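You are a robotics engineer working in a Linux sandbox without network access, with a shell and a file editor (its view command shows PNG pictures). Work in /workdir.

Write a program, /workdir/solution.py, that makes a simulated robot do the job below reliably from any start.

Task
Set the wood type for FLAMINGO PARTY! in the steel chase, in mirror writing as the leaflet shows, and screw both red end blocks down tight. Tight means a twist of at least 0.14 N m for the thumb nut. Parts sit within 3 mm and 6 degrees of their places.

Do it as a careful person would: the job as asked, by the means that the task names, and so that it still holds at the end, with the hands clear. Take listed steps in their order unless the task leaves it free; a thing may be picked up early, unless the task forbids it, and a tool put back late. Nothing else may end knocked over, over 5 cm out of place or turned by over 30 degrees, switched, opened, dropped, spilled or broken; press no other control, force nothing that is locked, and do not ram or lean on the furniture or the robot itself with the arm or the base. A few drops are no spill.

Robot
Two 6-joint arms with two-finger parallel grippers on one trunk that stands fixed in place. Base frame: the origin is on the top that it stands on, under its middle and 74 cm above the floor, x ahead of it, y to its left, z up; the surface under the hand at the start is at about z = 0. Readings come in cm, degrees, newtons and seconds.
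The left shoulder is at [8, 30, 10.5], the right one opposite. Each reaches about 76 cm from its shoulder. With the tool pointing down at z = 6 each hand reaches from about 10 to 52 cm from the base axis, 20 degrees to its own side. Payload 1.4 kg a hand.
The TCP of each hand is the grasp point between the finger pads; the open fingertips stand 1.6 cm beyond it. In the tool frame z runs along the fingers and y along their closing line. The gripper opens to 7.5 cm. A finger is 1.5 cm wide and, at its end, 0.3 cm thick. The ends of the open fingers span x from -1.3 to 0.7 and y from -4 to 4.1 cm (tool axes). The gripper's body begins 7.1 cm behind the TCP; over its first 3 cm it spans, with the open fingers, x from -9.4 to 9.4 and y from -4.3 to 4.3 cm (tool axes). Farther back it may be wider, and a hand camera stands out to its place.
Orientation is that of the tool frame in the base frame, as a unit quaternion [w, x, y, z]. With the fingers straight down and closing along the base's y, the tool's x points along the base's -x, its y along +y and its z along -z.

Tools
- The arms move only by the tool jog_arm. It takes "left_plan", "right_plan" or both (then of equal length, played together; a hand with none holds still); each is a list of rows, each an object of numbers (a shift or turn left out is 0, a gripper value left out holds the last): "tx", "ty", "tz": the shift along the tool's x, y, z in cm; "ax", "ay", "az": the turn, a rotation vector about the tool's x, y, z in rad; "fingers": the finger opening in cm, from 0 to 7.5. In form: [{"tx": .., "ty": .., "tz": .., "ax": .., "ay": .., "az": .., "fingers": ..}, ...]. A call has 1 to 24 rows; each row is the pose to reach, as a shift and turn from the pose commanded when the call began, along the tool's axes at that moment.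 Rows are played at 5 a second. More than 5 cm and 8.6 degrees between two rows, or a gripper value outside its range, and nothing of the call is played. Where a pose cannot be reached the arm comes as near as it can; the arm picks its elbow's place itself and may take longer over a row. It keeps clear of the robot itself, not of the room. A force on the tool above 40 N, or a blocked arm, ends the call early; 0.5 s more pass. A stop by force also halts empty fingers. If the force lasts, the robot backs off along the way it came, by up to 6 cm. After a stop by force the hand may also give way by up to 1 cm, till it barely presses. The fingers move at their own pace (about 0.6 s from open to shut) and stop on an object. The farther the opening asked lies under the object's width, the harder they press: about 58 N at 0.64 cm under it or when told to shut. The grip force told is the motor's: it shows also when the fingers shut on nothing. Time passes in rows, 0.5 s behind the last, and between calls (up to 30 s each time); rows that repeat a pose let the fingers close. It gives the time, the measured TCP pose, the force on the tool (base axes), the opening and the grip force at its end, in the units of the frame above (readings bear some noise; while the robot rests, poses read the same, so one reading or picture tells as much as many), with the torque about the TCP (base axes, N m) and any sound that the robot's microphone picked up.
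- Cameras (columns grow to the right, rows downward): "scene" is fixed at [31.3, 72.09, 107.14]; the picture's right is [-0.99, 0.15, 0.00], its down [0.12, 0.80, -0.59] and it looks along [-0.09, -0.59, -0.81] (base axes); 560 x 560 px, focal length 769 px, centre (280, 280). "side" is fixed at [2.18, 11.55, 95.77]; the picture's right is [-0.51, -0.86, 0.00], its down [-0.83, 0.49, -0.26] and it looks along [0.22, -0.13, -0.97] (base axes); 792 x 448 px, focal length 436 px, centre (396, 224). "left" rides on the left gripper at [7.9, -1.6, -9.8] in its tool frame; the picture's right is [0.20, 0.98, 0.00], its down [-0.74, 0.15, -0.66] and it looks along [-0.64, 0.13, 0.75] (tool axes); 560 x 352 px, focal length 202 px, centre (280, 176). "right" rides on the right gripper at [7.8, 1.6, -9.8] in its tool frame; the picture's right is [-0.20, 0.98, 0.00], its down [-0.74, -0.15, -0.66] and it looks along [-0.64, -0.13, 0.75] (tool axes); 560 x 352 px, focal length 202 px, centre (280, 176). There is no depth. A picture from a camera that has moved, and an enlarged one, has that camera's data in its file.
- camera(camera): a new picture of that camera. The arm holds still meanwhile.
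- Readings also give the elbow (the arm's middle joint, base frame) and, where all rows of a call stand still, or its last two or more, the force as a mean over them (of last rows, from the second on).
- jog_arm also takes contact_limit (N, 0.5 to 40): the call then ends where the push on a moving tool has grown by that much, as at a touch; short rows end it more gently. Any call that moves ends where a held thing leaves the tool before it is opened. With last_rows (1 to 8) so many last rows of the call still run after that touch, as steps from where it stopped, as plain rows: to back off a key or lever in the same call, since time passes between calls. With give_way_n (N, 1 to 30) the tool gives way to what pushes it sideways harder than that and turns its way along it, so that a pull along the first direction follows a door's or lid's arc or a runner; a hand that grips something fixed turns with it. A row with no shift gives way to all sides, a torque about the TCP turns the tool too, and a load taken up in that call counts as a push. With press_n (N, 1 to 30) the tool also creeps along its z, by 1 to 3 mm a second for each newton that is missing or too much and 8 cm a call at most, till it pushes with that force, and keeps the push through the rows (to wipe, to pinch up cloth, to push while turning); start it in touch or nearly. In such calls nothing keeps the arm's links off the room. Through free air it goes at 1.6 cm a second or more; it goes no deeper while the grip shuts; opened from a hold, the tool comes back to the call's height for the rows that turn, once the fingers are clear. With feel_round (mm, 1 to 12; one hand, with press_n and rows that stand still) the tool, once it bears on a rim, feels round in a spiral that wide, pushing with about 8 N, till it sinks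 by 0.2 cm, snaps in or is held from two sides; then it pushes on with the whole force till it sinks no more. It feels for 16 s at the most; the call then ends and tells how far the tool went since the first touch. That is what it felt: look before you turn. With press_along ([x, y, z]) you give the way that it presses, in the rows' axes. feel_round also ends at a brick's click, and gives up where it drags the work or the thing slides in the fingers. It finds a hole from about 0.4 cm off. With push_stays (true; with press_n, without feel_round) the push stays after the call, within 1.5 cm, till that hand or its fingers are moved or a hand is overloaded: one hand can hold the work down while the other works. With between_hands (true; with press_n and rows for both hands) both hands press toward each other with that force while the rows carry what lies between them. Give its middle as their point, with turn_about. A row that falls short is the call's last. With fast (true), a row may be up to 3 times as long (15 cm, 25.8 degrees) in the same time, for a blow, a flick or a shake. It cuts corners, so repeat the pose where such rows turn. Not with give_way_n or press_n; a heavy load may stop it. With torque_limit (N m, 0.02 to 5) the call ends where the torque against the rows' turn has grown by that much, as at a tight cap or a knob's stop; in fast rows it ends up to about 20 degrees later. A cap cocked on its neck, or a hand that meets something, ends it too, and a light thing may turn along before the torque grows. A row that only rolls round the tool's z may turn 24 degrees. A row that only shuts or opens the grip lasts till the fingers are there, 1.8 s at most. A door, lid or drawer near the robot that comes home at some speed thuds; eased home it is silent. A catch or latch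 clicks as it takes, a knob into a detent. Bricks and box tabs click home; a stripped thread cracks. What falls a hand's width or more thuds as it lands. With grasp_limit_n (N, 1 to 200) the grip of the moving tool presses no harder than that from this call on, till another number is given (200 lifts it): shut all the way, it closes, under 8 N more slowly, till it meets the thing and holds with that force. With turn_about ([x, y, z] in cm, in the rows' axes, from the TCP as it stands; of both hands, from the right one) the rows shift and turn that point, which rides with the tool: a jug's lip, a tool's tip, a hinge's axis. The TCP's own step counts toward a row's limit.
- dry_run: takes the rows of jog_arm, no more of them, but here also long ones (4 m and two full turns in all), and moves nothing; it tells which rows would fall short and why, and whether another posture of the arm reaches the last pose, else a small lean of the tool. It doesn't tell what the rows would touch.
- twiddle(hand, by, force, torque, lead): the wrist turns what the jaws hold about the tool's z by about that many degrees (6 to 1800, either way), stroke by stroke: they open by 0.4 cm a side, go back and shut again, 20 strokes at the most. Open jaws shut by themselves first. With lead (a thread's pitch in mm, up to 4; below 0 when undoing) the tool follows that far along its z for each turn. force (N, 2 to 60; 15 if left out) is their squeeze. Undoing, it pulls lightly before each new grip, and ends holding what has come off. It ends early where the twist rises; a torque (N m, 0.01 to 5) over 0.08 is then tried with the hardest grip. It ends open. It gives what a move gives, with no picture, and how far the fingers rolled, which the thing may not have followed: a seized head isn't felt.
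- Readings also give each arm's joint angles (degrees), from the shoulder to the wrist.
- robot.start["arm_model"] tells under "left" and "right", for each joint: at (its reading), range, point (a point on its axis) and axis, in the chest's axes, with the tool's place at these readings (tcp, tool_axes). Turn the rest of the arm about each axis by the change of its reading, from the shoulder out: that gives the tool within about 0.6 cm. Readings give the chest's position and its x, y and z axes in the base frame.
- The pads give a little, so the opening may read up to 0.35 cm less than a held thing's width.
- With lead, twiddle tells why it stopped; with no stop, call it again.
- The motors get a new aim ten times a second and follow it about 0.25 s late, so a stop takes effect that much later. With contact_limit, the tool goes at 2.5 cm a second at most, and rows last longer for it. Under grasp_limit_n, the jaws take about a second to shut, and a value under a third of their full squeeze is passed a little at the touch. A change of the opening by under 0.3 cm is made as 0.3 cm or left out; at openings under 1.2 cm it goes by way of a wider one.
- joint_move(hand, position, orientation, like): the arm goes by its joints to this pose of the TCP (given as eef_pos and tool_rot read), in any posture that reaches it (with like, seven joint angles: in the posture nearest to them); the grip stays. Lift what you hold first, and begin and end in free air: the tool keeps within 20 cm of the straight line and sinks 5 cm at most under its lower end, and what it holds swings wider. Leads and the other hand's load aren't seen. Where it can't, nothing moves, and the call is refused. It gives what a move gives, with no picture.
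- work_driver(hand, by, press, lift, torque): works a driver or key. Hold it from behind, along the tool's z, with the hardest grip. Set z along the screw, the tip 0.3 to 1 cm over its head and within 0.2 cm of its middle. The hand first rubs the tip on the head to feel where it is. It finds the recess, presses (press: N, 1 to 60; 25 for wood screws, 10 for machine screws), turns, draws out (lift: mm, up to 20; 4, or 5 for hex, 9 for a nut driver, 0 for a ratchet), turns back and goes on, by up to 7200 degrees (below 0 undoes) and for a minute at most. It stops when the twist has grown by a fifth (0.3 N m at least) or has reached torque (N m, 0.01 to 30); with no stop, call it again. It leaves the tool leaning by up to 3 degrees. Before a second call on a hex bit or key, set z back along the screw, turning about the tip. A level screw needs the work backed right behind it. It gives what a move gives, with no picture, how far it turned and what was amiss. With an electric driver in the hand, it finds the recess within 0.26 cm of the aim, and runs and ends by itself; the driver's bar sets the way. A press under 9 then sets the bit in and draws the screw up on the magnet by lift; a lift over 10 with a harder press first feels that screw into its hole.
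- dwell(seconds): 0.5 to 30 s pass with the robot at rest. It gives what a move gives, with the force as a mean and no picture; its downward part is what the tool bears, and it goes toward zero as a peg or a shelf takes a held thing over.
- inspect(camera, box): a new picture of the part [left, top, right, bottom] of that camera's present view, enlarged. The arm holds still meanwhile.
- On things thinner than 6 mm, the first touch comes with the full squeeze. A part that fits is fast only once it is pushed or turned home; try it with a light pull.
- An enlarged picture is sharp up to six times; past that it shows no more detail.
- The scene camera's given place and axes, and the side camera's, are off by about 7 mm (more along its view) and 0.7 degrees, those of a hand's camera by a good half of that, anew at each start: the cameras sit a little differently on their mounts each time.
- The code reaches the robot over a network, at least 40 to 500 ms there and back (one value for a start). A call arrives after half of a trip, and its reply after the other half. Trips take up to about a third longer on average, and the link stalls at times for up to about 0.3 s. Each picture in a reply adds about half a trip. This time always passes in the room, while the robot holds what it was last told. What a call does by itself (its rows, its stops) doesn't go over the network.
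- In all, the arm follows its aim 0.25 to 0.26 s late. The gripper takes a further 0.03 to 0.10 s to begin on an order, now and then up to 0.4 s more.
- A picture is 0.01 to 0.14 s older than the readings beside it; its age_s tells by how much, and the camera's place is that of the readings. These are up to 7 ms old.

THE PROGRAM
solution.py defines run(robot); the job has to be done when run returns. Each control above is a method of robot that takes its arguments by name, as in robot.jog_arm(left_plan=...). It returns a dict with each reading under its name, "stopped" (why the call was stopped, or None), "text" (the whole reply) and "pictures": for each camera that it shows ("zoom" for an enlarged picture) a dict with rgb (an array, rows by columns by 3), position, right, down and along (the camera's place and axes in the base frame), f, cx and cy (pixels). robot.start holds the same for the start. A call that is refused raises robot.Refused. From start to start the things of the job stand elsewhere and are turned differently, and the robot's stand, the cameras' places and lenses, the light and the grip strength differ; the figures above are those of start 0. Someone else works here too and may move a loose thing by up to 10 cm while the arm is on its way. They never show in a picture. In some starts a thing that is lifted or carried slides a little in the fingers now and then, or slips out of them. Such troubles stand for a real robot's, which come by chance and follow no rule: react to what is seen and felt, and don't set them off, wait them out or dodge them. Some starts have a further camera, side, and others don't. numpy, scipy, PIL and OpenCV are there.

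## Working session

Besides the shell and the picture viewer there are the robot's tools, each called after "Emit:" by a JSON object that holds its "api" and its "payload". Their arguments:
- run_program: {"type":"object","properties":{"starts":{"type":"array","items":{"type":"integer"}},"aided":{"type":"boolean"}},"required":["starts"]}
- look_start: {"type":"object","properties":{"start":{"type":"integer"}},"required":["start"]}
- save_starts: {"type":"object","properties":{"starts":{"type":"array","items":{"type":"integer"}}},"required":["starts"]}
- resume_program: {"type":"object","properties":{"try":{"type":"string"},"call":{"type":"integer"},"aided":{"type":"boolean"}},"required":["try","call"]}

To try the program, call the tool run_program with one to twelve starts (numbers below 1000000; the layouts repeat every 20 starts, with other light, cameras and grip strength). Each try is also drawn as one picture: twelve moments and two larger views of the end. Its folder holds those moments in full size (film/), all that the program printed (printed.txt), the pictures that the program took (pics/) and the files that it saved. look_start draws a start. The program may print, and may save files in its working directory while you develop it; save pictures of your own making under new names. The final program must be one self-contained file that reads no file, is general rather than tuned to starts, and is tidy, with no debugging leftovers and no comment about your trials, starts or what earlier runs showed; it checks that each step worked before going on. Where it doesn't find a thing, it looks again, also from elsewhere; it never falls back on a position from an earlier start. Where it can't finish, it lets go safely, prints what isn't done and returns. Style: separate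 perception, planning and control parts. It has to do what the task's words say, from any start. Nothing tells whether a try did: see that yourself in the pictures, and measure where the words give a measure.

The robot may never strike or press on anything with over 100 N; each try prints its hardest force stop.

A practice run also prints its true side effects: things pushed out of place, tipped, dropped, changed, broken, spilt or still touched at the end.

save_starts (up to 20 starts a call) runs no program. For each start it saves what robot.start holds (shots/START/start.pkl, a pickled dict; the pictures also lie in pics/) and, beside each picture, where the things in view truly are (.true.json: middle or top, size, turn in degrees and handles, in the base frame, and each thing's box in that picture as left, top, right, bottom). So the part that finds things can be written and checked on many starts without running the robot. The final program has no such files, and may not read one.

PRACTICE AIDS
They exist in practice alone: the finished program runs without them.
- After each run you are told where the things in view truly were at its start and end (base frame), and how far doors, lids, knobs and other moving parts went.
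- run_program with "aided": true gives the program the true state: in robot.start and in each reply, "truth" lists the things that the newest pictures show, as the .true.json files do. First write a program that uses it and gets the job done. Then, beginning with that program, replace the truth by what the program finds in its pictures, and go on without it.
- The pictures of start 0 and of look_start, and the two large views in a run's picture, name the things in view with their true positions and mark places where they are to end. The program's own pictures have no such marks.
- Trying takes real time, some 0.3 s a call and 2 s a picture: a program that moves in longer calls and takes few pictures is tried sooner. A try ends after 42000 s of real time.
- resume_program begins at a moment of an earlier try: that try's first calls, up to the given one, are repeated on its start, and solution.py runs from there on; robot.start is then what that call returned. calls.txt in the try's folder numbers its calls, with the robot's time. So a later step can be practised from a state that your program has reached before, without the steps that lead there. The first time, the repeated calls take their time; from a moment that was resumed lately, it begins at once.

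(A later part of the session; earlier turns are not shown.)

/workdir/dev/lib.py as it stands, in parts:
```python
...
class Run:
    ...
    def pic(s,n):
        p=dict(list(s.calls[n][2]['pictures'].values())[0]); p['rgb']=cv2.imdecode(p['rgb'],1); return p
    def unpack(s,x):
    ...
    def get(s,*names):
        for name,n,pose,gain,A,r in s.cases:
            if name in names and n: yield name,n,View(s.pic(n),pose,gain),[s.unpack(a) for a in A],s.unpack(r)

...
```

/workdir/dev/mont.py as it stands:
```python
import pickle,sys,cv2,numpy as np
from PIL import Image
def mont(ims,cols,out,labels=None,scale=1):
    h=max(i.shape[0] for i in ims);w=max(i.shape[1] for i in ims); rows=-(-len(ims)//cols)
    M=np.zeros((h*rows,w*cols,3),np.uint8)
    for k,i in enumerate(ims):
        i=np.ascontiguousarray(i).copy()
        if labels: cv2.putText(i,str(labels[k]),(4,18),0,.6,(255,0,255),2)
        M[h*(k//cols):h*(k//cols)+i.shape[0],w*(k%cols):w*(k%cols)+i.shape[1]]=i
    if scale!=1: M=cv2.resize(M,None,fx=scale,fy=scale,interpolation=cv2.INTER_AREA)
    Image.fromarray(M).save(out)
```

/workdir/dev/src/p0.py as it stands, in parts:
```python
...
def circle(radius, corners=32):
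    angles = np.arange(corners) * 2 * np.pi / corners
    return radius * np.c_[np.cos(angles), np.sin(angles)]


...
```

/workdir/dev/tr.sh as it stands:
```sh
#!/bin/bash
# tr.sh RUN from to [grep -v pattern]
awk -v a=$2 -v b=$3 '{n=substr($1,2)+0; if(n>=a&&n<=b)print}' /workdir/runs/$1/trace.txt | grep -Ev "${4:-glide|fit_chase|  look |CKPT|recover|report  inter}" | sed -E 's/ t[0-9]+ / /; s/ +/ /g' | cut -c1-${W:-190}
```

```bash
cd /workdir/dev; cat > v.py <<'E'
import sys
from lib import *
r=Run(sys.argv[1]); ims=[]
for n in sys.argv[2:]:
    n=int(n)
    while not r.calls[n][2].get('pictures'): n+=1
    im=r.pic(n)['rgb'].copy(); im=cv2.resize(im,(560,352)); cv2.putText(im,str(n),(5,20),0,0.7,(255,0,255),2); ims.append(im)
while len(ims)%2: ims.append(ims[0]*0)
cv2.imwrite('/tmp/v.png',np.vstack([np.hstack(ims[i:i+2]) for i in range(0,len(ims),2)])[...,::-1])
E
python v.py 024_start12 107 108 114 244; W=150 ./tr.sh 024_start12 252 286 "fit_chase|CKPT|recover|report  inter|dry_run|  look |recognise_fallen|find |grip"
```

```text
#252 glide right [-2.12 -8.02 6.20 y-0.5 t0.4] err [ 0.04 -0.01 -0.02] [ 0.1 -0.2 -0.3] F [-0.3 0.4 -0.2] w 2.98
#253 choose_grasp F [2.70 -8.62 0.42 y0.0 t0.0] -> (G(right c4.5 d1 o4.0 [-2.50 -8.02 3.53 y89.4 t11.2]) <F? q0.90 [-1.88 -8.02 0.39 y-0.6 t11.2]>)
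#254 glide right [-2.76 -8.01 6.89 y89.4 t11.2] err [0.01 0.06 0.04] [-0.1 -0.1 -0.5] F [1.7 0.7 0.1] w 4.46
#256 recognise -> <F? q0.89 [-2.27 -7.26 0.24 y-0.8 t1.2]>
#256 identify -> <F? q0.89 [-2.27 -7.26 0.24 y-0.8 t1.2]>
#257 glide right [-2.31 -7.19 4.75 y89.2 t1.2] err [-0.03 -0.03 -0.06] [-0.2 -0. 0.3] F [-1. 0. 0.1] w 3.97
#258 glide right [-2.29 -7.19 3.04 y89.2 t1.2] err [ 0.01 -0.01 0.65] [ 0.1 -0.1 -0. ] F [1.1 0.7 7.2] w 3.97
#258 fetch RAISED Interrupted("the fingers didn't get round the F")
#259 glide right [-2.28 -7.21 6.19 y89.2 t1.2] err [ 0.01 -0.04 0.03] [ 0.1 -0.2 -0.2] F [ 0. -0.5 -0.7] w 3.97
#260 choose_grasp F [2.70 -8.62 0.42 y0.0 t0.0] -> (G(right c1.3 d1 o4.0 [-2.30 -7.34 3.07 y89.3 t8.9]) <F? q0.89 [-2.27 -7.26 0.24 y-0.8 t1.2]>)
#261 glide right [-2.31 -7.34 6.35 y89.3 t8.9] err [-0.03 -0.13 -0.02] [-0.1 0. 0.3] F [0.7 1.3 0.4] w 4.46
#263 recognise -> <F? q0.86 [-2.45 -7.19 0.48 y0.1 t3.2]>
#263 identify -> <F? q0.86 [-2.45 -7.19 0.48 y0.1 t3.2]>
#264 glide right [-2.26 -7.43 4.95 y89.9 t12.3] err [-0.02 -0.1 0.04] [0.1 0. 0.1] F [-0.8 -0.1 -0.1] w 3.97
#265 glide right [-2.33 -7.44 3.30 y89.9 t12.3] err [-0.05 -0.04 0.36] [-0.1 -0.3 0.2] F [1. 0.3 5.7] w 3.98
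#266 glide right [-2.33 -7.44 3.30 y89.9 t12.3] err [-0.03 -0.1 0.32] [-0.1 -0.2 -0.1] F [ 0.4 -0.3 4.9] w 3.97
#267 glide right [-2.33 -7.44 3.30 y89.9 t12.3] err [ 0.02 -0.15 0.28] [-0.2 -0.1 -0.2] F [ 0.3 -1.4 5.2] w 3.97
#268 glide right [-2.33 -7.44 3.30 y89.9 t12.3] err [-0.07 -0.02 0.29] [ 0. -0.1 0.1] F [-0.6 -1.1 6.4] w 3.97
#270 glide right [-2.26 -7.43 6.40 y89.9 t12.3] err [ 0.04 0.04 -0.59] [-0. 0.6 0.1] F [-0.3 -0.1 0.2] w 2.50
#270 fetch F [2.70 -8.62 0.42 y0.0 t0.0] -> None
#272 glide right [-2.35 -7.85 6.61 y89.9 t10.0] err [ 0.11 0.1 -0.57] [0. 0.5 0.2] F [ 1. 0.1 -0.3] w 2.50
#274 fit_held -> <F q0.85 [-1.82 -7.32 2.54 y0.5 t2.6]>
#275 glide right [-2.92 -7.69 5.33 y90.5 t15.1] err [-0.03 0.06 -0.22] [ 0.1 -0.3 0.1] F [ 0.6 -0.5 -0.4] w 2.50
#276 glide right [-2.92 -7.69 5.33 y90.5 t15.1] err [-0.07 -0.06 -0.42] [-0.2 0.2 -0.2] F [-1.2 0.2 -0.7] w 2.50
#277 glide right [-2.92 -7.69 5.33 y90.5 t15.1] err [-0.01 -0.06 -0.22] [-0.1 0.3 0.1] F [ 0.2 0.2 -0.5] w 2.50
#278 glide right [-2.92 -7.69 5.33 y90.5 t15.1] err [-0.02 0.03 -0.08] [-0.1 0.1 -0.1] F [-0.1 0.8 -1.4] w 2.50
#279 glide right [-2.81 -7.69 3.90 y89.7 t12.4] err [ 0.15 -0.04 -0.13] [-0.3 -0. 0.1] F [ 0.5 -0.2 3.3] w 2.50
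#280 glide right [-2.81 -8.24 3.90 y89.7 t12.4] err [ 0.03 -0.11 -0.14] [-0.2 -0.1 0.2] F [0.5 3.9 0.7] w 2.50
#280 slide_in [2.70 -8.62 0.42 y0.0 t0.0] -> True
#283 glide right [-2.70 -8.07 6.28 y90.0 t12.8] err [ 0.08 -0.05 -0.17] [-0. 0. -0.] F [ 0.8 0.2 -0.7] w 3.49
#283 bring_to_seat [2.70 -8.62 0.42 y0.0 t0.0] -> None
#285 fit_seated -> <F q0.88 [-2.35 -7.71 0.47 y-0.1 t1.8]>
#285 check_seat F -> <F q0.88 [-2.35 -7.71 0.47 y-0.1 t1.8]>
#285 install F [2.70 -8.62 0.42 y0.0 t0.0] -> None
#286 choose_grasp L [2.70 -7.03 0.42 y0.0 t0.0] -> (G(right c1.3 d1 o4.0 [-2.46 -16.43 2.80 y90.4 t0.2]) <L q0.93 [-2.46 -16.43 -0.00 y0.4 t0.2]>)
```

View /tmp/v.png

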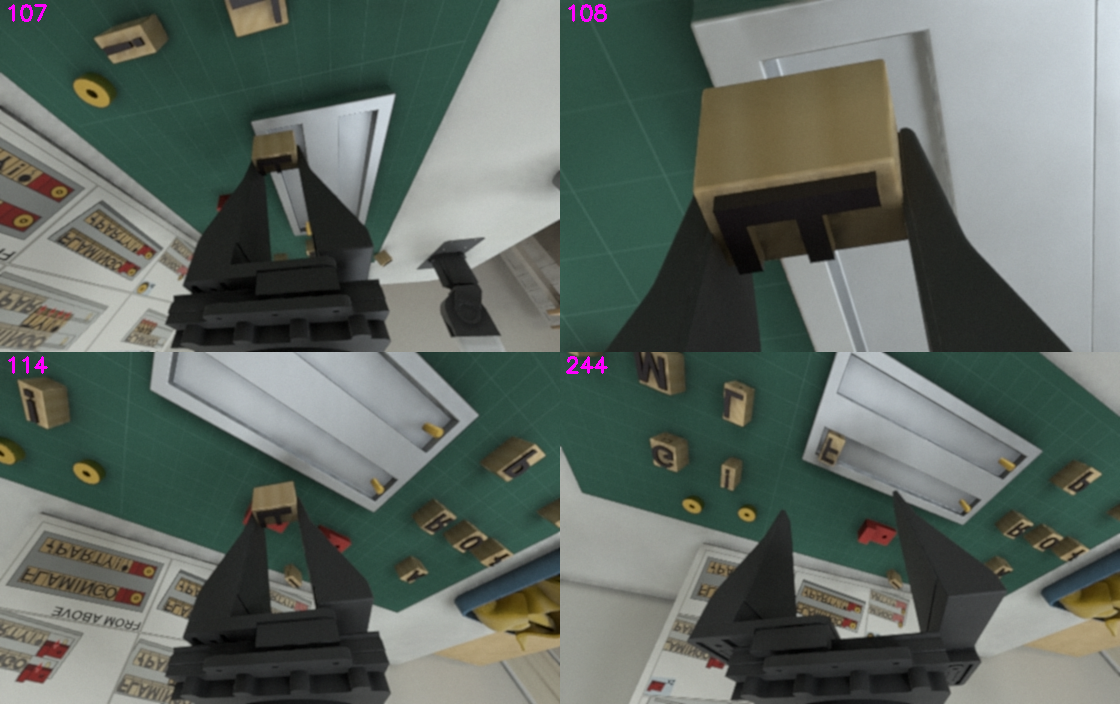

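```bash
cd /workdir/dev; grep -h fingertips ../runs/01[379]*/trace.txt ../runs/024*/trace.txt | awk 'NR%2==0' | cut -c1-110 | tail -14; grep fingertip ../runs/024_start12/trace.txt | cut -c1-120; cat src/p2.py
```

```text
#31 t36 fingertips True [ 0.4  -0.16  0.45] [0.06 0.22 0.23]
#10 t5 fingertips True [0.16 0.14 0.19] [-0.09  0.13 -0.32]
#31 t28 fingertips True [0.3  0.36 0.49] [-0.18 -0.02  0.16]
#10 t5 fingertips True [-0.18  0.05  0.23] [ 0.08  0.08 -0.01]
#33 t24 fingertips True [ 0.14 -0.21  1.05] [ 0.26 -0.07  0.24]
#45 t39 fingertips False [ 0.19 -0.52  0.97] [-1.05 -0.26  0.16]
#17 t12 fingertips True [-0.18 -0.24  0.15] [ 0.15 -0.08 -0.01]
#40 t32 fingertips True [-0.01  0.05  0.72] [-0.1   0.08  0.35]
#18 t18 fingertips True [ 0.24 -0.38 -0.15] [ 0.22 -0.1   0.29]
#39 t40 fingertips True [ 0.37 -0.19  0.5 ] [-0.13  0.23  0.34]
#17 t11 fingertips True [-0.03 -0.28 -0.75] [ 0.09 -0.11 -0.23]
#39 t28 fingertips False [-0.12 -0.2   0.98] [-0.04 -0.11  0.13]
#10 t5 fingertips True [ 0.24 -0.36 -0.16] [ 0.25 -0.1   0.11]
#30 t28 fingertips True [ 0.38 -0.16  0.47] [0.06 0.24 0.15]
#8 t4 find_fingertip -> [162.5 146.5]
#9 t4 find_fingertip -> [267.  177.5]
#9 t4 fingertips True [-0.08 -0.32 -0.73] [-0.06  0.07 -0.13]
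#16 t11 find_fingertip -> [283.5 180.5]
#17 t11 find_fingertip -> [279.  178.5]
#17 t11 fingertips True [-0.03 -0.28 -0.75] [ 0.09 -0.11 -0.23]
#30 t20 find_fingertip -> [268.5 195.5]
#31 t20 find_fingertip -> [328.17 172.5 ]
#31 t20 fingertips True [-0.12 -0.15  0.99] [ 0.2  -0.1   0.19]
#38 t28 find_fingertip -> [282.5 176.5]
#39 t28 find_fingertip -> [236.  188.5]
#39 t28 fingertips False [-0.12 -0.2   0.98] [-0.04 -0.11  0.13]
#44 t34 find_fingertip -> [283.  176.5]
#45 t34 find_fingertip -> [236.  183.5]
#45 t34 fingertips False [-0.06 -0.44  0.91] [-1.07 -0.31  0.  ]
# ======================================================================================
# Arm models: kinematics, and what the cameras teach about the true arms
# ======================================================================================

SIDES = ('left', 'right')
FINGER_REACH = 1.6                      # fingertips beyond the TCP
FINGERTIP_CORNER = (0.62, 0.12, 1.55)   # what the hand's camera sees: x, y beyond the pad, z


class Kinematics:
    """One arm as its motors see it, in the base frame. Works on many postures at once."""
    JOINTS = [0, 1, 3, 4, 5, 6]

    def __init__(self, start, side):
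        model = start['arm_model'][side]
        chest = np.array(start['chest position'], float)
        self.home, self.limits, points, axes = (np.array(model[key], float)[self.JOINTS]
                                                for key in ('at', 'range', 'point', 'axis'))
        self.points, self.axes = points + chest, unit(axes)
        left, _, right = np.linalg.svd(np.array(model['tool_axes'], float).T)
        self.home_tool = frame(left @ right, model['tcp'] + chest)
        self.generators = np.zeros((6, 4, 4))
        for generator, point, axis in zip(self.generators, self.points, self.axes):
            generator[:3] = np.c_[skew(axis), np.cross(point, axis)]

    def forward(self, joints):
        """Tool poses, and the joints' twists as columns."""
        angles = np.radians(joints - self.home)[..., None, None]
        pose = np.broadcast_to(np.eye(4), angles.shape[:-3] + (4, 4))
        twists = []
        for i, generator in enumerate(self.generators):
            axis = pose[..., :3, :3] @ self.axes[i]
            point = pose[..., :3, :3] @ self.points[i] + pose[..., :3, 3]
            twists.append(np.concatenate([np.cross(point, axis), axis], -1))
            angle = angles[..., i, :, :]
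            pose = pose @ (np.eye(4) + np.sin(angle) * generator
                           + (1 - np.cos(angle)) * generator @ generator)
        return pose @ self.home_tool, np.stack(twists, -1)

    def tool(self, joints):
        return self.forward(joints)[0]

    def inverse(self, goals, near=None):
        """Joints for each pose, and how far they stay from their limits (negative: no way)."""
        goals = np.asarray(goals)
        joints = np.tile(self.home if near is None else near, (len(goals), 1))
        if near is None:
            wrists = goals[:, :3, 3] + goals[:, :3, :3] @ apply(inv(self.home_tool), self.points[5])
            bearing = np.degrees(np.arctan2(*(wrists - self.points[0]).T[1::-1]))
            heading = np.degrees(np.arctan2(-goals[:, 0, 1], goals[:, 1, 1]))
            joints[:, 0] = self.axes[0, 2] * bearing
            joints[:, 5] = self.axes[5, 2] * wrap(heading - bearing)
        lever = 15.0
        for _ in range(25):
            poses, twists = self.forward(joints)
            spin = Rotation.from_matrix(goals[:, :3, :3] @ poses[:, :3, :3].swapaxes(1, 2))
            error = np.c_[goals[:, :3, 3] - poses[:, :3, 3], lever * spin.as_rotvec()]
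            if np.abs(error).max() < 1e-3:
                break
            linear = twists[:, :3] + np.cross(twists[:, 3:], poses[:, :3, 3:], axis=1)
            jacobian = np.concatenate([linear, lever * twists[:, 3:]], 1)
            normal = jacobian.swapaxes(1, 2) @ jacobian + 0.2 * np.eye(6)
            step = np.degrees(np.linalg.solve(normal, jacobian.swapaxes(1, 2) @ error[..., None]))
            joints += step[..., 0] / np.maximum(1, np.abs(step).max(1) / 25)
        room = np.minimum(joints - self.limits[:, 0], self.limits[:, 1] - joints).min(1)
        return joints, np.where(np.abs(error).max(1) < 0.02, room, -99.0)


class Calibration:
    """A Kalman filter for where one arm's fingers and camera truly are in the world.

    Its state holds a step of the base's pose, steady offsets and passing play of the joints,
    the sag of shoulder and elbow, and a step of the camera on its mount.
    """
    BASE, OFFSET, PLAY, SAG, MOUNT = (slice(*ends) for ends in
                                      ((0, 6), (6, 12), (12, 18), (18, 20), (20, 26)))
    PLAY_SIGMA = np.radians(0.13)

    def __init__(self, kinematics, told_camera, base):
        self.kinematics, self.rough_base = kinematics, base
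        self.rough_mount = inv(kinematics.home_tool) @ told_camera
        self.state = np.zeros(26)
        self.covariance = np.diag(np.r_[spread((1.5, 1.5, 0.15), (0.1, 0.1, 1.5)),
                                        np.radians([1.8] * 6), [self.PLAY_SIGMA] * 6,
                                        np.radians([1.0] * 2), spread(0.4, 0.45)] ** 2)
        self.last_joints = kinematics.home

    @property
    def base(self):
        return self.rough_base @ exp6(self.state[self.BASE])

    @property
    def foot(self):
        """Where the arm stands."""
        return apply(self.base, self.kinematics.points[0])[:2]

    @property
    def mount(self):
        return self.rough_mount @ exp6(self.state[self.MOUNT])

    def loads(self, joints):
        """For each joint, its share of the two sags: how far out the hand hangs from it."""
        tool, twists = self.kinematics.forward(joints)
        sinking = -(twists[..., 2, :] + np.cross(twists[..., 3:, :], tool[..., :3, 3:], axis=-2)[..., 2, :])
        return sinking[..., None] * np.eye(6)[:, 1:3] / 30

    def joint_errors(self, joints):
        return np.degrees(self.state[self.OFFSET] + self.state[self.PLAY]
                          + self.loads(joints) @ self.state[self.SAG])

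    def tool(self, joints):
        return self.base @ self.kinematics.tool(joints + self.joint_errors(joints))

    def joints_for(self, poses, near=None):
        """Motor angles that put the true tool at these poses, and their room to the limits."""
        true, room = self.kinematics.inverse(inv(self.base) @ np.asarray(poses), near)
        joints = true - self.joint_errors(true)
        limits = self.kinematics.limits
        left = np.minimum(joints - limits[:, 0], limits[:, 1] - joints).min(1)
        return joints, np.where(room > -99, left, room)

    def camera(self, joints):
        """The camera's expected pose, and how a step of the state moves it."""
        tool, twists = self.kinematics.forward(joints + self.joint_errors(joints))
        to_camera = adjoint(inv(tool @ self.mount))
        by_joint = to_camera @ twists
        jacobian = np.c_[to_camera, by_joint, by_joint, by_joint @ self.loads(joints), np.eye(6)]
        return self.base @ tool @ self.mount, jacobian

    def expect(self, joints):
        """Lets the play fade over the way since the last look; gives the camera's pose and doubt."""
        kept = np.ones(26)
        kept[self.PLAY] = np.exp(-np.abs(joints - self.last_joints) / 6 - 0.05)
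        self.last_joints = joints
        self.state *= kept
        self.covariance = self.covariance * np.outer(kept, kept) + np.diag(1 - kept ** 2) * self.PLAY_SIGMA ** 2
        pose, jacobian = self.camera(joints)
        return pose, jacobian @ self.covariance @ jacobian.T

    def correct(self, miss, jacobian, noise, gate):
        doubt = np.linalg.inv(jacobian @ self.covariance @ jacobian.T + noise)
        if miss @ doubt @ miss > gate:
            return False
        gain = self.covariance @ jacobian.T @ doubt
        self.state += gain @ miss
        self.covariance -= gain @ jacobian @ self.covariance
        return True

    def saw_camera_at(self, joints, pose, information):
        expected, jacobian = self.camera(joints)
        noise = 4 * np.linalg.inv(information) + np.diag(spread(0.01, 0.03) ** 2)
        return self.correct(log6(inv(expected) @ pose), jacobian, noise, 150)

    def saw_fingertip(self, view, corner, pixel):
        """Takes in the pixel at which a point of the hand, given in the tool frame, was seen."""
        own = Camera(view.size, view.focal, view.centre, self.mount)
        jacobian = np.zeros((2, 26))
        jacobian[:, self.MOUNT] = -own.pull(np.eye(4), np.array([corner] * 2), np.eye(2)) @ adjoint(own.pose)
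        noise = np.eye(2) * (0.03 * own.scale(corner)) ** 2
        return self.correct(pixel - own.project(corner), jacobian, noise, 16)
```

```bash
cd /workdir/dev; cat > t49.py <<'E'
import sys
from lib import *
r=Run(sys.argv[1]); ims=[]
for name,n,v,A,res in r.get('find_fingertip'):
    if n<int(sys.argv[2]): continue
    im=np.clip(v.rgb,0,255).astype(np.uint8).copy()
    cv2.circle(im,tuple(int(x) for x in A[0]),4,(0,255,255),1)
    if res is not None: cv2.circle(im,tuple(int(x) for x in res),3,(255,0,255),1)
    cv2.putText(im,str(n),(5,20),0,0.7,(255,0,255),2); ims.append(im[:,100:460])
while len(ims)%4: ims.append(ims[0]*0)
cv2.imwrite('/tmp/v.png',np.vstack([np.hstack(ims[i:i+4]) for i in range(0,len(ims),4)])[...,::-1])
E
python t49.py 024_start12 25; grep -l "fingertips False" ../runs/*/trace.txt
```

```text
../runs/006_start0/trace.txt
../runs/007_start5/trace.txt
../runs/017_start6/trace.txt
../runs/019_start6/trace.txt
../runs/024_start12/trace.txt
```

View /tmp/v.png

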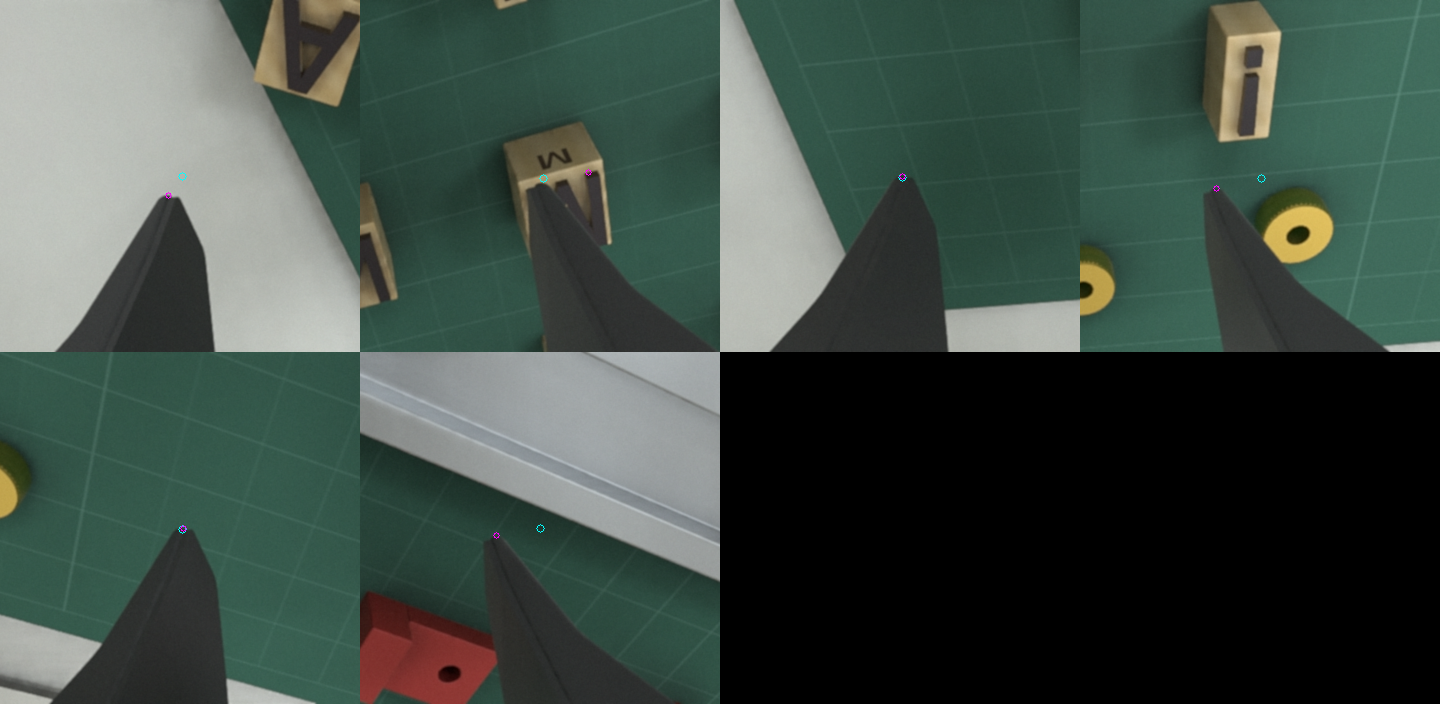

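```bash
cd /workdir/dev; W=160 ./tr.sh 024_start9 388 520 "glide|fit_chase|  look |CKPT|recover|report  inter|grip|recognise|find "; sed -n 60,175p src/p1.py | grep -v '^$' | head -130
```

```text
#388 DROP I [1.11 5.57 3.27 y0.0 t0.5]
#389 bring_to_seat RAISED Interrupted('dropped')
#395 look_at [-1.17 0.84 3.42] -> True
#396 choose_grasp I [2.70 -1.56 0.42 y0.0 t0.0] -> (G(left c29.1 d0 o2.1 [3.22 5.55 2.02 y-3.0 t45.0]) <I? q0.98 [4.35 5.49 2.29 y176.9 t0.1]>)
#399 identify -> <I? q0.91 [4.69 5.80 0.77 y171.6 t87.9]>
#399 fetch RAISED Interrupted('the I needs another grasp')
#401 choose_grasp I [2.70 -1.56 0.42 y0.0 t0.0] -> (G(left c27.8 d0 o3.7 [5.93 6.03 1.97 y-98.7 t15.1]) <I? q0.91 [4.69 5.80 0.77 y171.6 t87.9]>)
#405 identify -> <I? q0.98 [4.33 5.48 2.29 y177.6 t0.2]>
#405 fetch RAISED Interrupted('the I needs another grasp')
#406 choose_grasp I [2.70 -1.56 0.42 y0.0 t0.0] -> (G(left c30.5 d0 o4.0 [4.37 6.61 2.52 y-92.5 t45.0]) <I? q0.98 [4.33 5.48 2.29 y177.6 t0.2]>)
#409 identify -> <balloon? q0.93 [2.88 4.17 1.38 y42.3 t62.4]>
#409 fetch RAISED Interrupted('the I needs another grasp')
#412 choose_grasp I [2.70 -1.56 0.42 y0.0 t0.0] -> (G(right c2.4 d1 o4.0 [6.02 0.22 2.64 y90.4 t10.3]) <end block q0.91 [6.00 2.95 -0.02 y0.4 t0.3]>)
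#417 identify -> <end block q0.95 [5.98 2.97 0.01 y-0.2 t0.1]>
#425 fetch I [2.70 -1.56 0.42 y0.0 t0.0] -> None
#425 install RAISED Interrupted('the end block is in the way')
#431 fit_held -> <end block q0.89 [6.01 -2.71 3.17 y-0.6 t0.4]>
#435 put_aside [2.70 -1.56 0.42 y0.0 t0.0] -> None
#441 look_at [ 5.94 -2.8 0.18] -> True
#442 choose_grasp I [2.70 -1.56 0.42 y0.0 t0.0] -> (G(right c29.9 d0 o4.0 [4.29 4.43 2.02 y87.8 t45.0]) <I? q0.98 [4.33 5.56 2.28 y177.8 t0.1]>)
#445 identify -> <balloon? q0.98 [4.46 5.42 0.83 y-179.7 t90.0]>
#449 fetch I [2.70 -1.56 0.42 y0.0 t0.0] -> None
#449 install RAISED Interrupted('the balloon is in the way')
#455 fit_held -> <balloon q0.68 [4.92 1.93 4.21 y90.4 t90.0]>
#459 put_aside [2.70 -1.56 0.42 y0.0 t0.0] -> None
#460 choose_grasp I [2.70 -1.56 0.42 y0.0 t0.0] -> (G(right c27.5 d0 o4.0 [5.54 2.00 2.08 y-0.0 t15.0]) <balloon? q1.00 [4.86 2.00 0.83 y90.0 t90.0]>)
#463 identify -> <I? q0.99 [4.79 1.98 0.61 y90.1 t89.9]>
#468 fetch I [2.70 -1.56 0.42 y0.0 t0.0] -> None
#468 bring_to_seat RAISED Interrupted("the I doesn't go into its place as it is held")
#474 fit_held -> <I q0.99 [5.13 2.33 4.04 y59.5 t89.7]>
#478 put_aside [2.70 -1.56 0.42 y0.0 t0.0] -> None
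#479 choose_grasp I [2.70 -1.56 0.42 y0.0 t0.0] -> (G(right c27.5 d0 o3.5 [5.96 2.02 1.91 y-30.0 t0.0]) <I? q1.00 [5.01 2.57 0.60 y60.0 t90.0]>)
#483 identify -> <I? q0.99 [5.11 2.58 0.89 y-120.3 t60.9]>
#489 fetch I [2.70 -1.56 0.42 y0.0 t0.0] -> None
#489 bring_to_seat RAISED Interrupted("the I doesn't go into its place as it is held")
#495 fit_held -> <I q0.96 [4.98 2.50 3.65 y-120.7 t88.8]>
#499 put_aside [2.70 -1.56 0.42 y0.0 t0.0] -> None
#500 choose_grasp I [2.70 -1.56 0.42 y0.0 t0.0] -> (G(right c27.8 d0 o4.0 [5.60 2.23 1.85 y-30.0 t15.0]) <I? q1.00 [5.01 2.57 0.61 y60.0 t90.0]>)
#504 identify -> <I? q0.88 [3.47 3.69 0.60 y-118.0 t90.0]>
#504 fetch RAISED Interrupted('the I needs another grasp')
#506 choose_grasp I [2.70 -1.56 0.42 y0.0 t0.0] -> (G(right c27.4 d0 o3.7 [4.29 2.79 1.84 y61.9 t15.0]) <I? q0.88 [3.47 3.69 0.60 y-118.0 t90.0]>)
#509 identify -> <I? q0.97 [3.60 4.08 0.76 y31.7 t88.7]>
#515 fetch I [2.70 -1.56 0.42 y0.0 t0.0] -> None
#515 bring_to_seat RAISED Interrupted("the I doesn't go into its place as it is held")
#517 put_aside RAISED GiveUp('there is no place to put the I down')
#518 put_aside RAISED GiveUp('there is no place to put the I down')
        """How far points of a thing move along these picture normals for a step of its pose."""
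        to_camera = inv(self.pose) @ pose
        local = apply(to_camera, points)
        slant = (normals * local[:, :2]).sum(1) / local[:, 2]
        linear = (np.c_[normals, -slant] * self.focal / local[:, 2:]) @ to_camera[:3, :3]
        return np.c_[linear, np.cross(points, linear)]
    def draw(self, shape, pose):
        """The picture that a part would give: 0, BODY or MARK for each pixel."""
        image = np.zeros(self.size[::-1], np.uint8)
        from_below = apply(inv(pose), self.pose[:3, 3])[2] < shape.high[2]
        for prism in sorted(shape.prisms, key=lambda p: from_below and not p.is_mark):
            bottom, top = (16 * self.project(apply(pose, prism.corners))).clip(-1e6, 1e6)
            if not prism.is_mark:
                cv2.fillConvexPoly(image, cv2.convexHull(np.int32([*bottom, *top])), BODY, shift=4)
                continue
            layers = min(2 + int(np.linalg.norm(top[0] - bottom[0]) / 32), 12)
            for layer in np.int32(np.linspace(bottom, top, layers)):
                cv2.fillPoly(image, [layer[span] for span in prism.spans], MARK, shift=4)
        return image
class View(Camera):
    """A picture, with its camera's place in the world and its colour balance."""
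    def __init__(self, picture, pose, gain=1.0):
        self.rgb, self.gain = np.asarray(picture['rgb'], np.float32), gain
        self.located = False    # whether the mat's grid bore the pose out
        super().__init__(self.rgb.shape[1::-1], picture['f'],
                         (picture['cx'] - 0.5, picture['cy'] - 0.5), pose)
    def from_above(self, image, z, low, high, step):
        """An image of this view laid out on a level plane, indexed by x and y."""
        x, y = np.meshgrid(*(np.arange(a, b, step) for a, b in zip(low, high)), indexing='ij')
        points = np.dstack([x, y, np.full_like(x, z)])
        return sample(image, self.project(points).clip(-9, 9999)) * (self.depth(points) > 3)
    @cached_property
    def smooth(self):
        return cv2.GaussianBlur(self.rgb * np.float32(self.gain), (0, 0), 0.7)
    @cached_property
    def colours(self):
        """For each colour class, how much each pixel looks like it (0 to 1)."""
        r, g, b = cv2.split(self.smooth + 4)
        redness, warmth, light = np.log(r / g), np.log(g / b), (r + g + b) / 3
        around = np.ones((5, 5))
        reddish = ramp(redness, 0.42, 0.58)
        brass = ramp(warmth + 0.13 * reddish, 0.49, 0.58)    # also where it mirrors an end block
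        # Where it mirrors the leaflet, brass is nearly as pale as wood: its yellow parts tell.
        brass = np.maximum(brass, ramp(warmth, 0.38, 0.45) * cv2.dilate(cv2.erode(brass, around), around, iterations=6))
        red = reddish * (1 - brass)
        green = ramp(redness, -0.16, -0.28) * (1 - brass)
        warm = ramp(warmth, 0.12, 0.22)
        grey = (1 - green) * (1 - red) * (1 - warm)
        ink = grey * ramp(light, 125, 95)
        wood = warm * ramp(redness, -0.16, -0.03) * (1 - red) * (1 - brass)
        # On a blurred edge the bright wood lends its hue to the ink: part the two by brightness.
        darkest, brightest = cv2.erode(r, around), cv2.dilate(r, around)
        lent = wood * cv2.dilate(ink, around) * ramp((r - darkest) / (brightest - darkest + 1), 0.6, 0.4)
        wood, ink = wood - lent, ink + lent
        # The flank of a raised face takes on the wood's hue too, but is darker than any wood.
        wood, ink = wood * ramp(light, 36, 48), ink + wood * ramp(light, 60, 48)
        # Brass mirrors the mat, but keeps much more yellow than that has.
        brass = np.maximum(brass, ramp(warmth, 0.3, 0.42) * ramp(redness, -0.08, -0.16))
        return {'red': red, 'brass': brass, 'green': green, 'wood': wood, 'ink': ink,
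                'steel': grey * ramp(light, 70, 100), 'hole': ramp(r, 130, 90)}
class Patch:
    """The surroundings of a point in a view at a set scale, to hold drawings of parts against."""
    FINE = 3
    def __init__(self, view, shape, point, radius, pixels_per_cm):
        zoom, side = pixels_per_cm / view.scale(point), 2 * round(radius * pixels_per_cm) + 1
        offset = side // 2 - zoom * view.project(point)
        votes = np.dstack([2 * view.colours[name] - 1 for name in (shape.body, shape.mark)])
        self.votes = cv2.warpAffine(cv2.GaussianBlur(votes, (0, 0), 0.25 / min(zoom, 1)),
                                    np.c_[zoom * np.eye(2), offset], (side, side), borderValue=(-0.5, -0.5))
        self.camera = Camera((side * self.FINE,) * 2, view.focal * zoom * self.FINE,
                             (view.centre * zoom + offset + 0.5) * self.FINE - 0.5, view.pose)
    def coverage(self, shape, pose):
        """For each pixel, the shares that the part's body and mark would cover."""
        drawn = self.camera.draw(shape, pose)
        masks = cv2.merge([cv2.compare(drawn, label, cv2.CMP_EQ) for label in (BODY, MARK)])
        return np.float32(cv2.resize(masks, self.votes.shape[:2], interpolation=cv2.INTER_AREA)) / 255
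def mat_mask(rgb):
    r, g, b = np.moveaxis(cv2.GaussianBlur(rgb, (0, 0), 0.8), 2, 0)
    return ((g - r) / (g + r + 10) > 0.11) & (g > 0.95 * b)
def colour_gain(view):
    """The gains that give the mat its known colour; None where too little of it shows."""
    mask = mat_mask(view.rgb)
    return MAT_COLOUR / np.median(view.rgb[mask], 0) if mask.mean() > 0.04 else None
def peak_offset(before, top, after):
    return np.clip(0.5 * (before - after) / np.minimum(before - 2 * top + after, -1e-6), -1, 1)
def robust_weights(misses, sigma):
    return 1 / sigma ** 2 / (1 + (misses / sigma / 2) ** 2) ** 2
# ======================================================================================
# Perception: where a camera is, by the mat's border and grid
# ======================================================================================
def grid_pieces():
    xs, ys = (np.arange(1 - half, half, GRID_PITCH) for half in MAT_HALF)
    pieces = [((x, y + 1, 0), Y) for x in xs for y in ys[:-1]]
    pieces += [((x + 1, y, 0), X) for x in xs[:-1] for y in ys]
```

```bash
cd /workdir/dev; cp -r src src_bak5; cat ed.py; sed -n 1,58p src/p1.py; grep -n "fit_part\|judge(\|improve_pose" src/*.py | cut -c1-150; cat t45.py
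```

```text
def sub(f,a,b):
    f='/workdir/dev/src/'+f+'.py'; s=open(f).read(); assert s.count(a)==1,(f,s.count(a),a); open(f,'w').write(s.replace(a,b))
def between(f,a,b,new):
    f='/workdir/dev/src/'+f+'.py'; s=open(f).read(); assert s.count(a)==1,(f,s.count(a),a); i=s.index(a); j=s.index(b,i+1) if b else len(s); open(f,'w').write(s[:i]+new+s[j:])
# ======================================================================================
# Perception: pictures and colours
# ======================================================================================

MAT_COLOUR = np.array([47.0, 78.0, 64.5], np.float32)   # every camera is balanced to see this
BODY, MARK = 1, 2


def sample(image, pixels):
    grid = pixels.reshape(len(pixels), -1, 2).astype(np.float32)
    values = cv2.remap(image, grid[..., 0], grid[..., 1], cv2.INTER_LINEAR)
    return values.reshape(pixels.shape[:-1] + image.shape[2:])


def told_pose(picture):
    """Where the robot believes the camera to be, in its base frame."""
    axes = np.array([picture['right'], picture['down'], picture['along']], float).T
    left, _, right = np.linalg.svd(axes)
    return frame(left @ right, picture['position'])


class Camera:
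    """A pinhole camera somewhere in the world."""

    def __init__(self, size, focal, centre, pose):
        self.size, self.focal, self.centre, self.pose = np.array(size), focal, np.array(centre), pose

    def depth(self, points):
        return (np.asarray(points, float) - self.pose[:3, 3]) @ self.pose[:3, 2]

    def project(self, points):
        local = (np.asarray(points, float) - self.pose[:3, 3]) @ self.pose[:3, :3]
        return local[..., :2] / np.maximum(local[..., 2:], 1e-3) * self.focal + self.centre

    def on_plane(self, pixel, z):
        ray = self.pose[:3, :3] @ np.r_[(pixel - self.centre) / self.focal, 1]
        return self.pose[:3, 3] + ray * (z - self.pose[2, 3]) / min(ray[2], -1e-3)

    def scale(self, point):
        """Pixels per cm at that point."""
        return self.focal / max(self.depth(point), 1e-3)

    def elevation(self, point):
        """How steeply the camera looks down on a point."""
        return np.degrees(np.arcsin(unit(self.pose[:3, 3] - point)[2]))

    def inside(self, pixels, margin=0.0):
        return ((pixels >= margin) & (pixels <= self.size - 1 - margin)).all(-1)

    def shows(self, point, radius=0.0):
        return self.depth(point) > 3 and self.inside(self.project(point), radius * self.scale(point))

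    def across(self, points, directions):
        """Pixels of world points on edges, and the edges' normals in the picture."""
        pixels = self.project(points)
        tangents = unit(self.project(points + 0.01 * directions) - pixels)
        return pixels, tangents[:, ::-1] * (-1, 1)

src/p1.py:358:def improve_pose(view, pose, points, normals, targets, sigma, guess, freedom):
src/p1.py:379:        pose, misses = improve_pose(view, pose, CHASE_POINTS[found], normals[found], targets[found],
src/p1.py:393:def judge(view, shape, pose):
src/p1.py:403:def fit_part(view, shape, guess, freedom, slack=0.3, usable=slice(None)):
src/p1.py:420:        pose, _ = improve_pose(view, pose, points[found], normals[found], targets[found],
src/p1.py:422:    return judge(view, shape, pose)
src/p1.py:483:    part = fit_part(view, shape, pose, spread(0.7, 15), 0.45)
src/p1.py:499:    return fit_part(view, shape, *bench.rest(shape, apply(pose, shape.middle), frame(pose[:3, :3])))
src/p1.py:548:    part = fit_part(view, shape, tool @ hold, freedom, usable=off_pads)
src/p1.py:553:    fits = [fit_part(view, shape, pose, freedom)
src/p1.py:561:    part = fit_part(view, shape.when_seated, pose, spread(play, 3), 0.5)
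src/p1.py:563:        part = judge(view, replace(shape, prisms=shape.prisms[1:]), part.pose)
from lib import *
for rn in sys.argv[1:]:
    R=Run(rn); dq=[]
    for name,n,v,A,r in R.get('identify','recognise','fit_held','fit_seated'):
        if r.shape.body=='wood' and (name not in ('identify',) or n%3): continue
        if name=='fit_seated' and n%2: continue
        p=globals()[name](v,*A)
        dq.append((p.quality,r.quality))
        if p.quality<r.quality-0.03 or distance(p.pose,r.pose)>0.15: print(' changed',name,n,show(r),'->',show(p))
    dq=np.array(dq); print(rn,len(dq),'q mean new/old',dq.mean(0),'min',dq.min(0))
```

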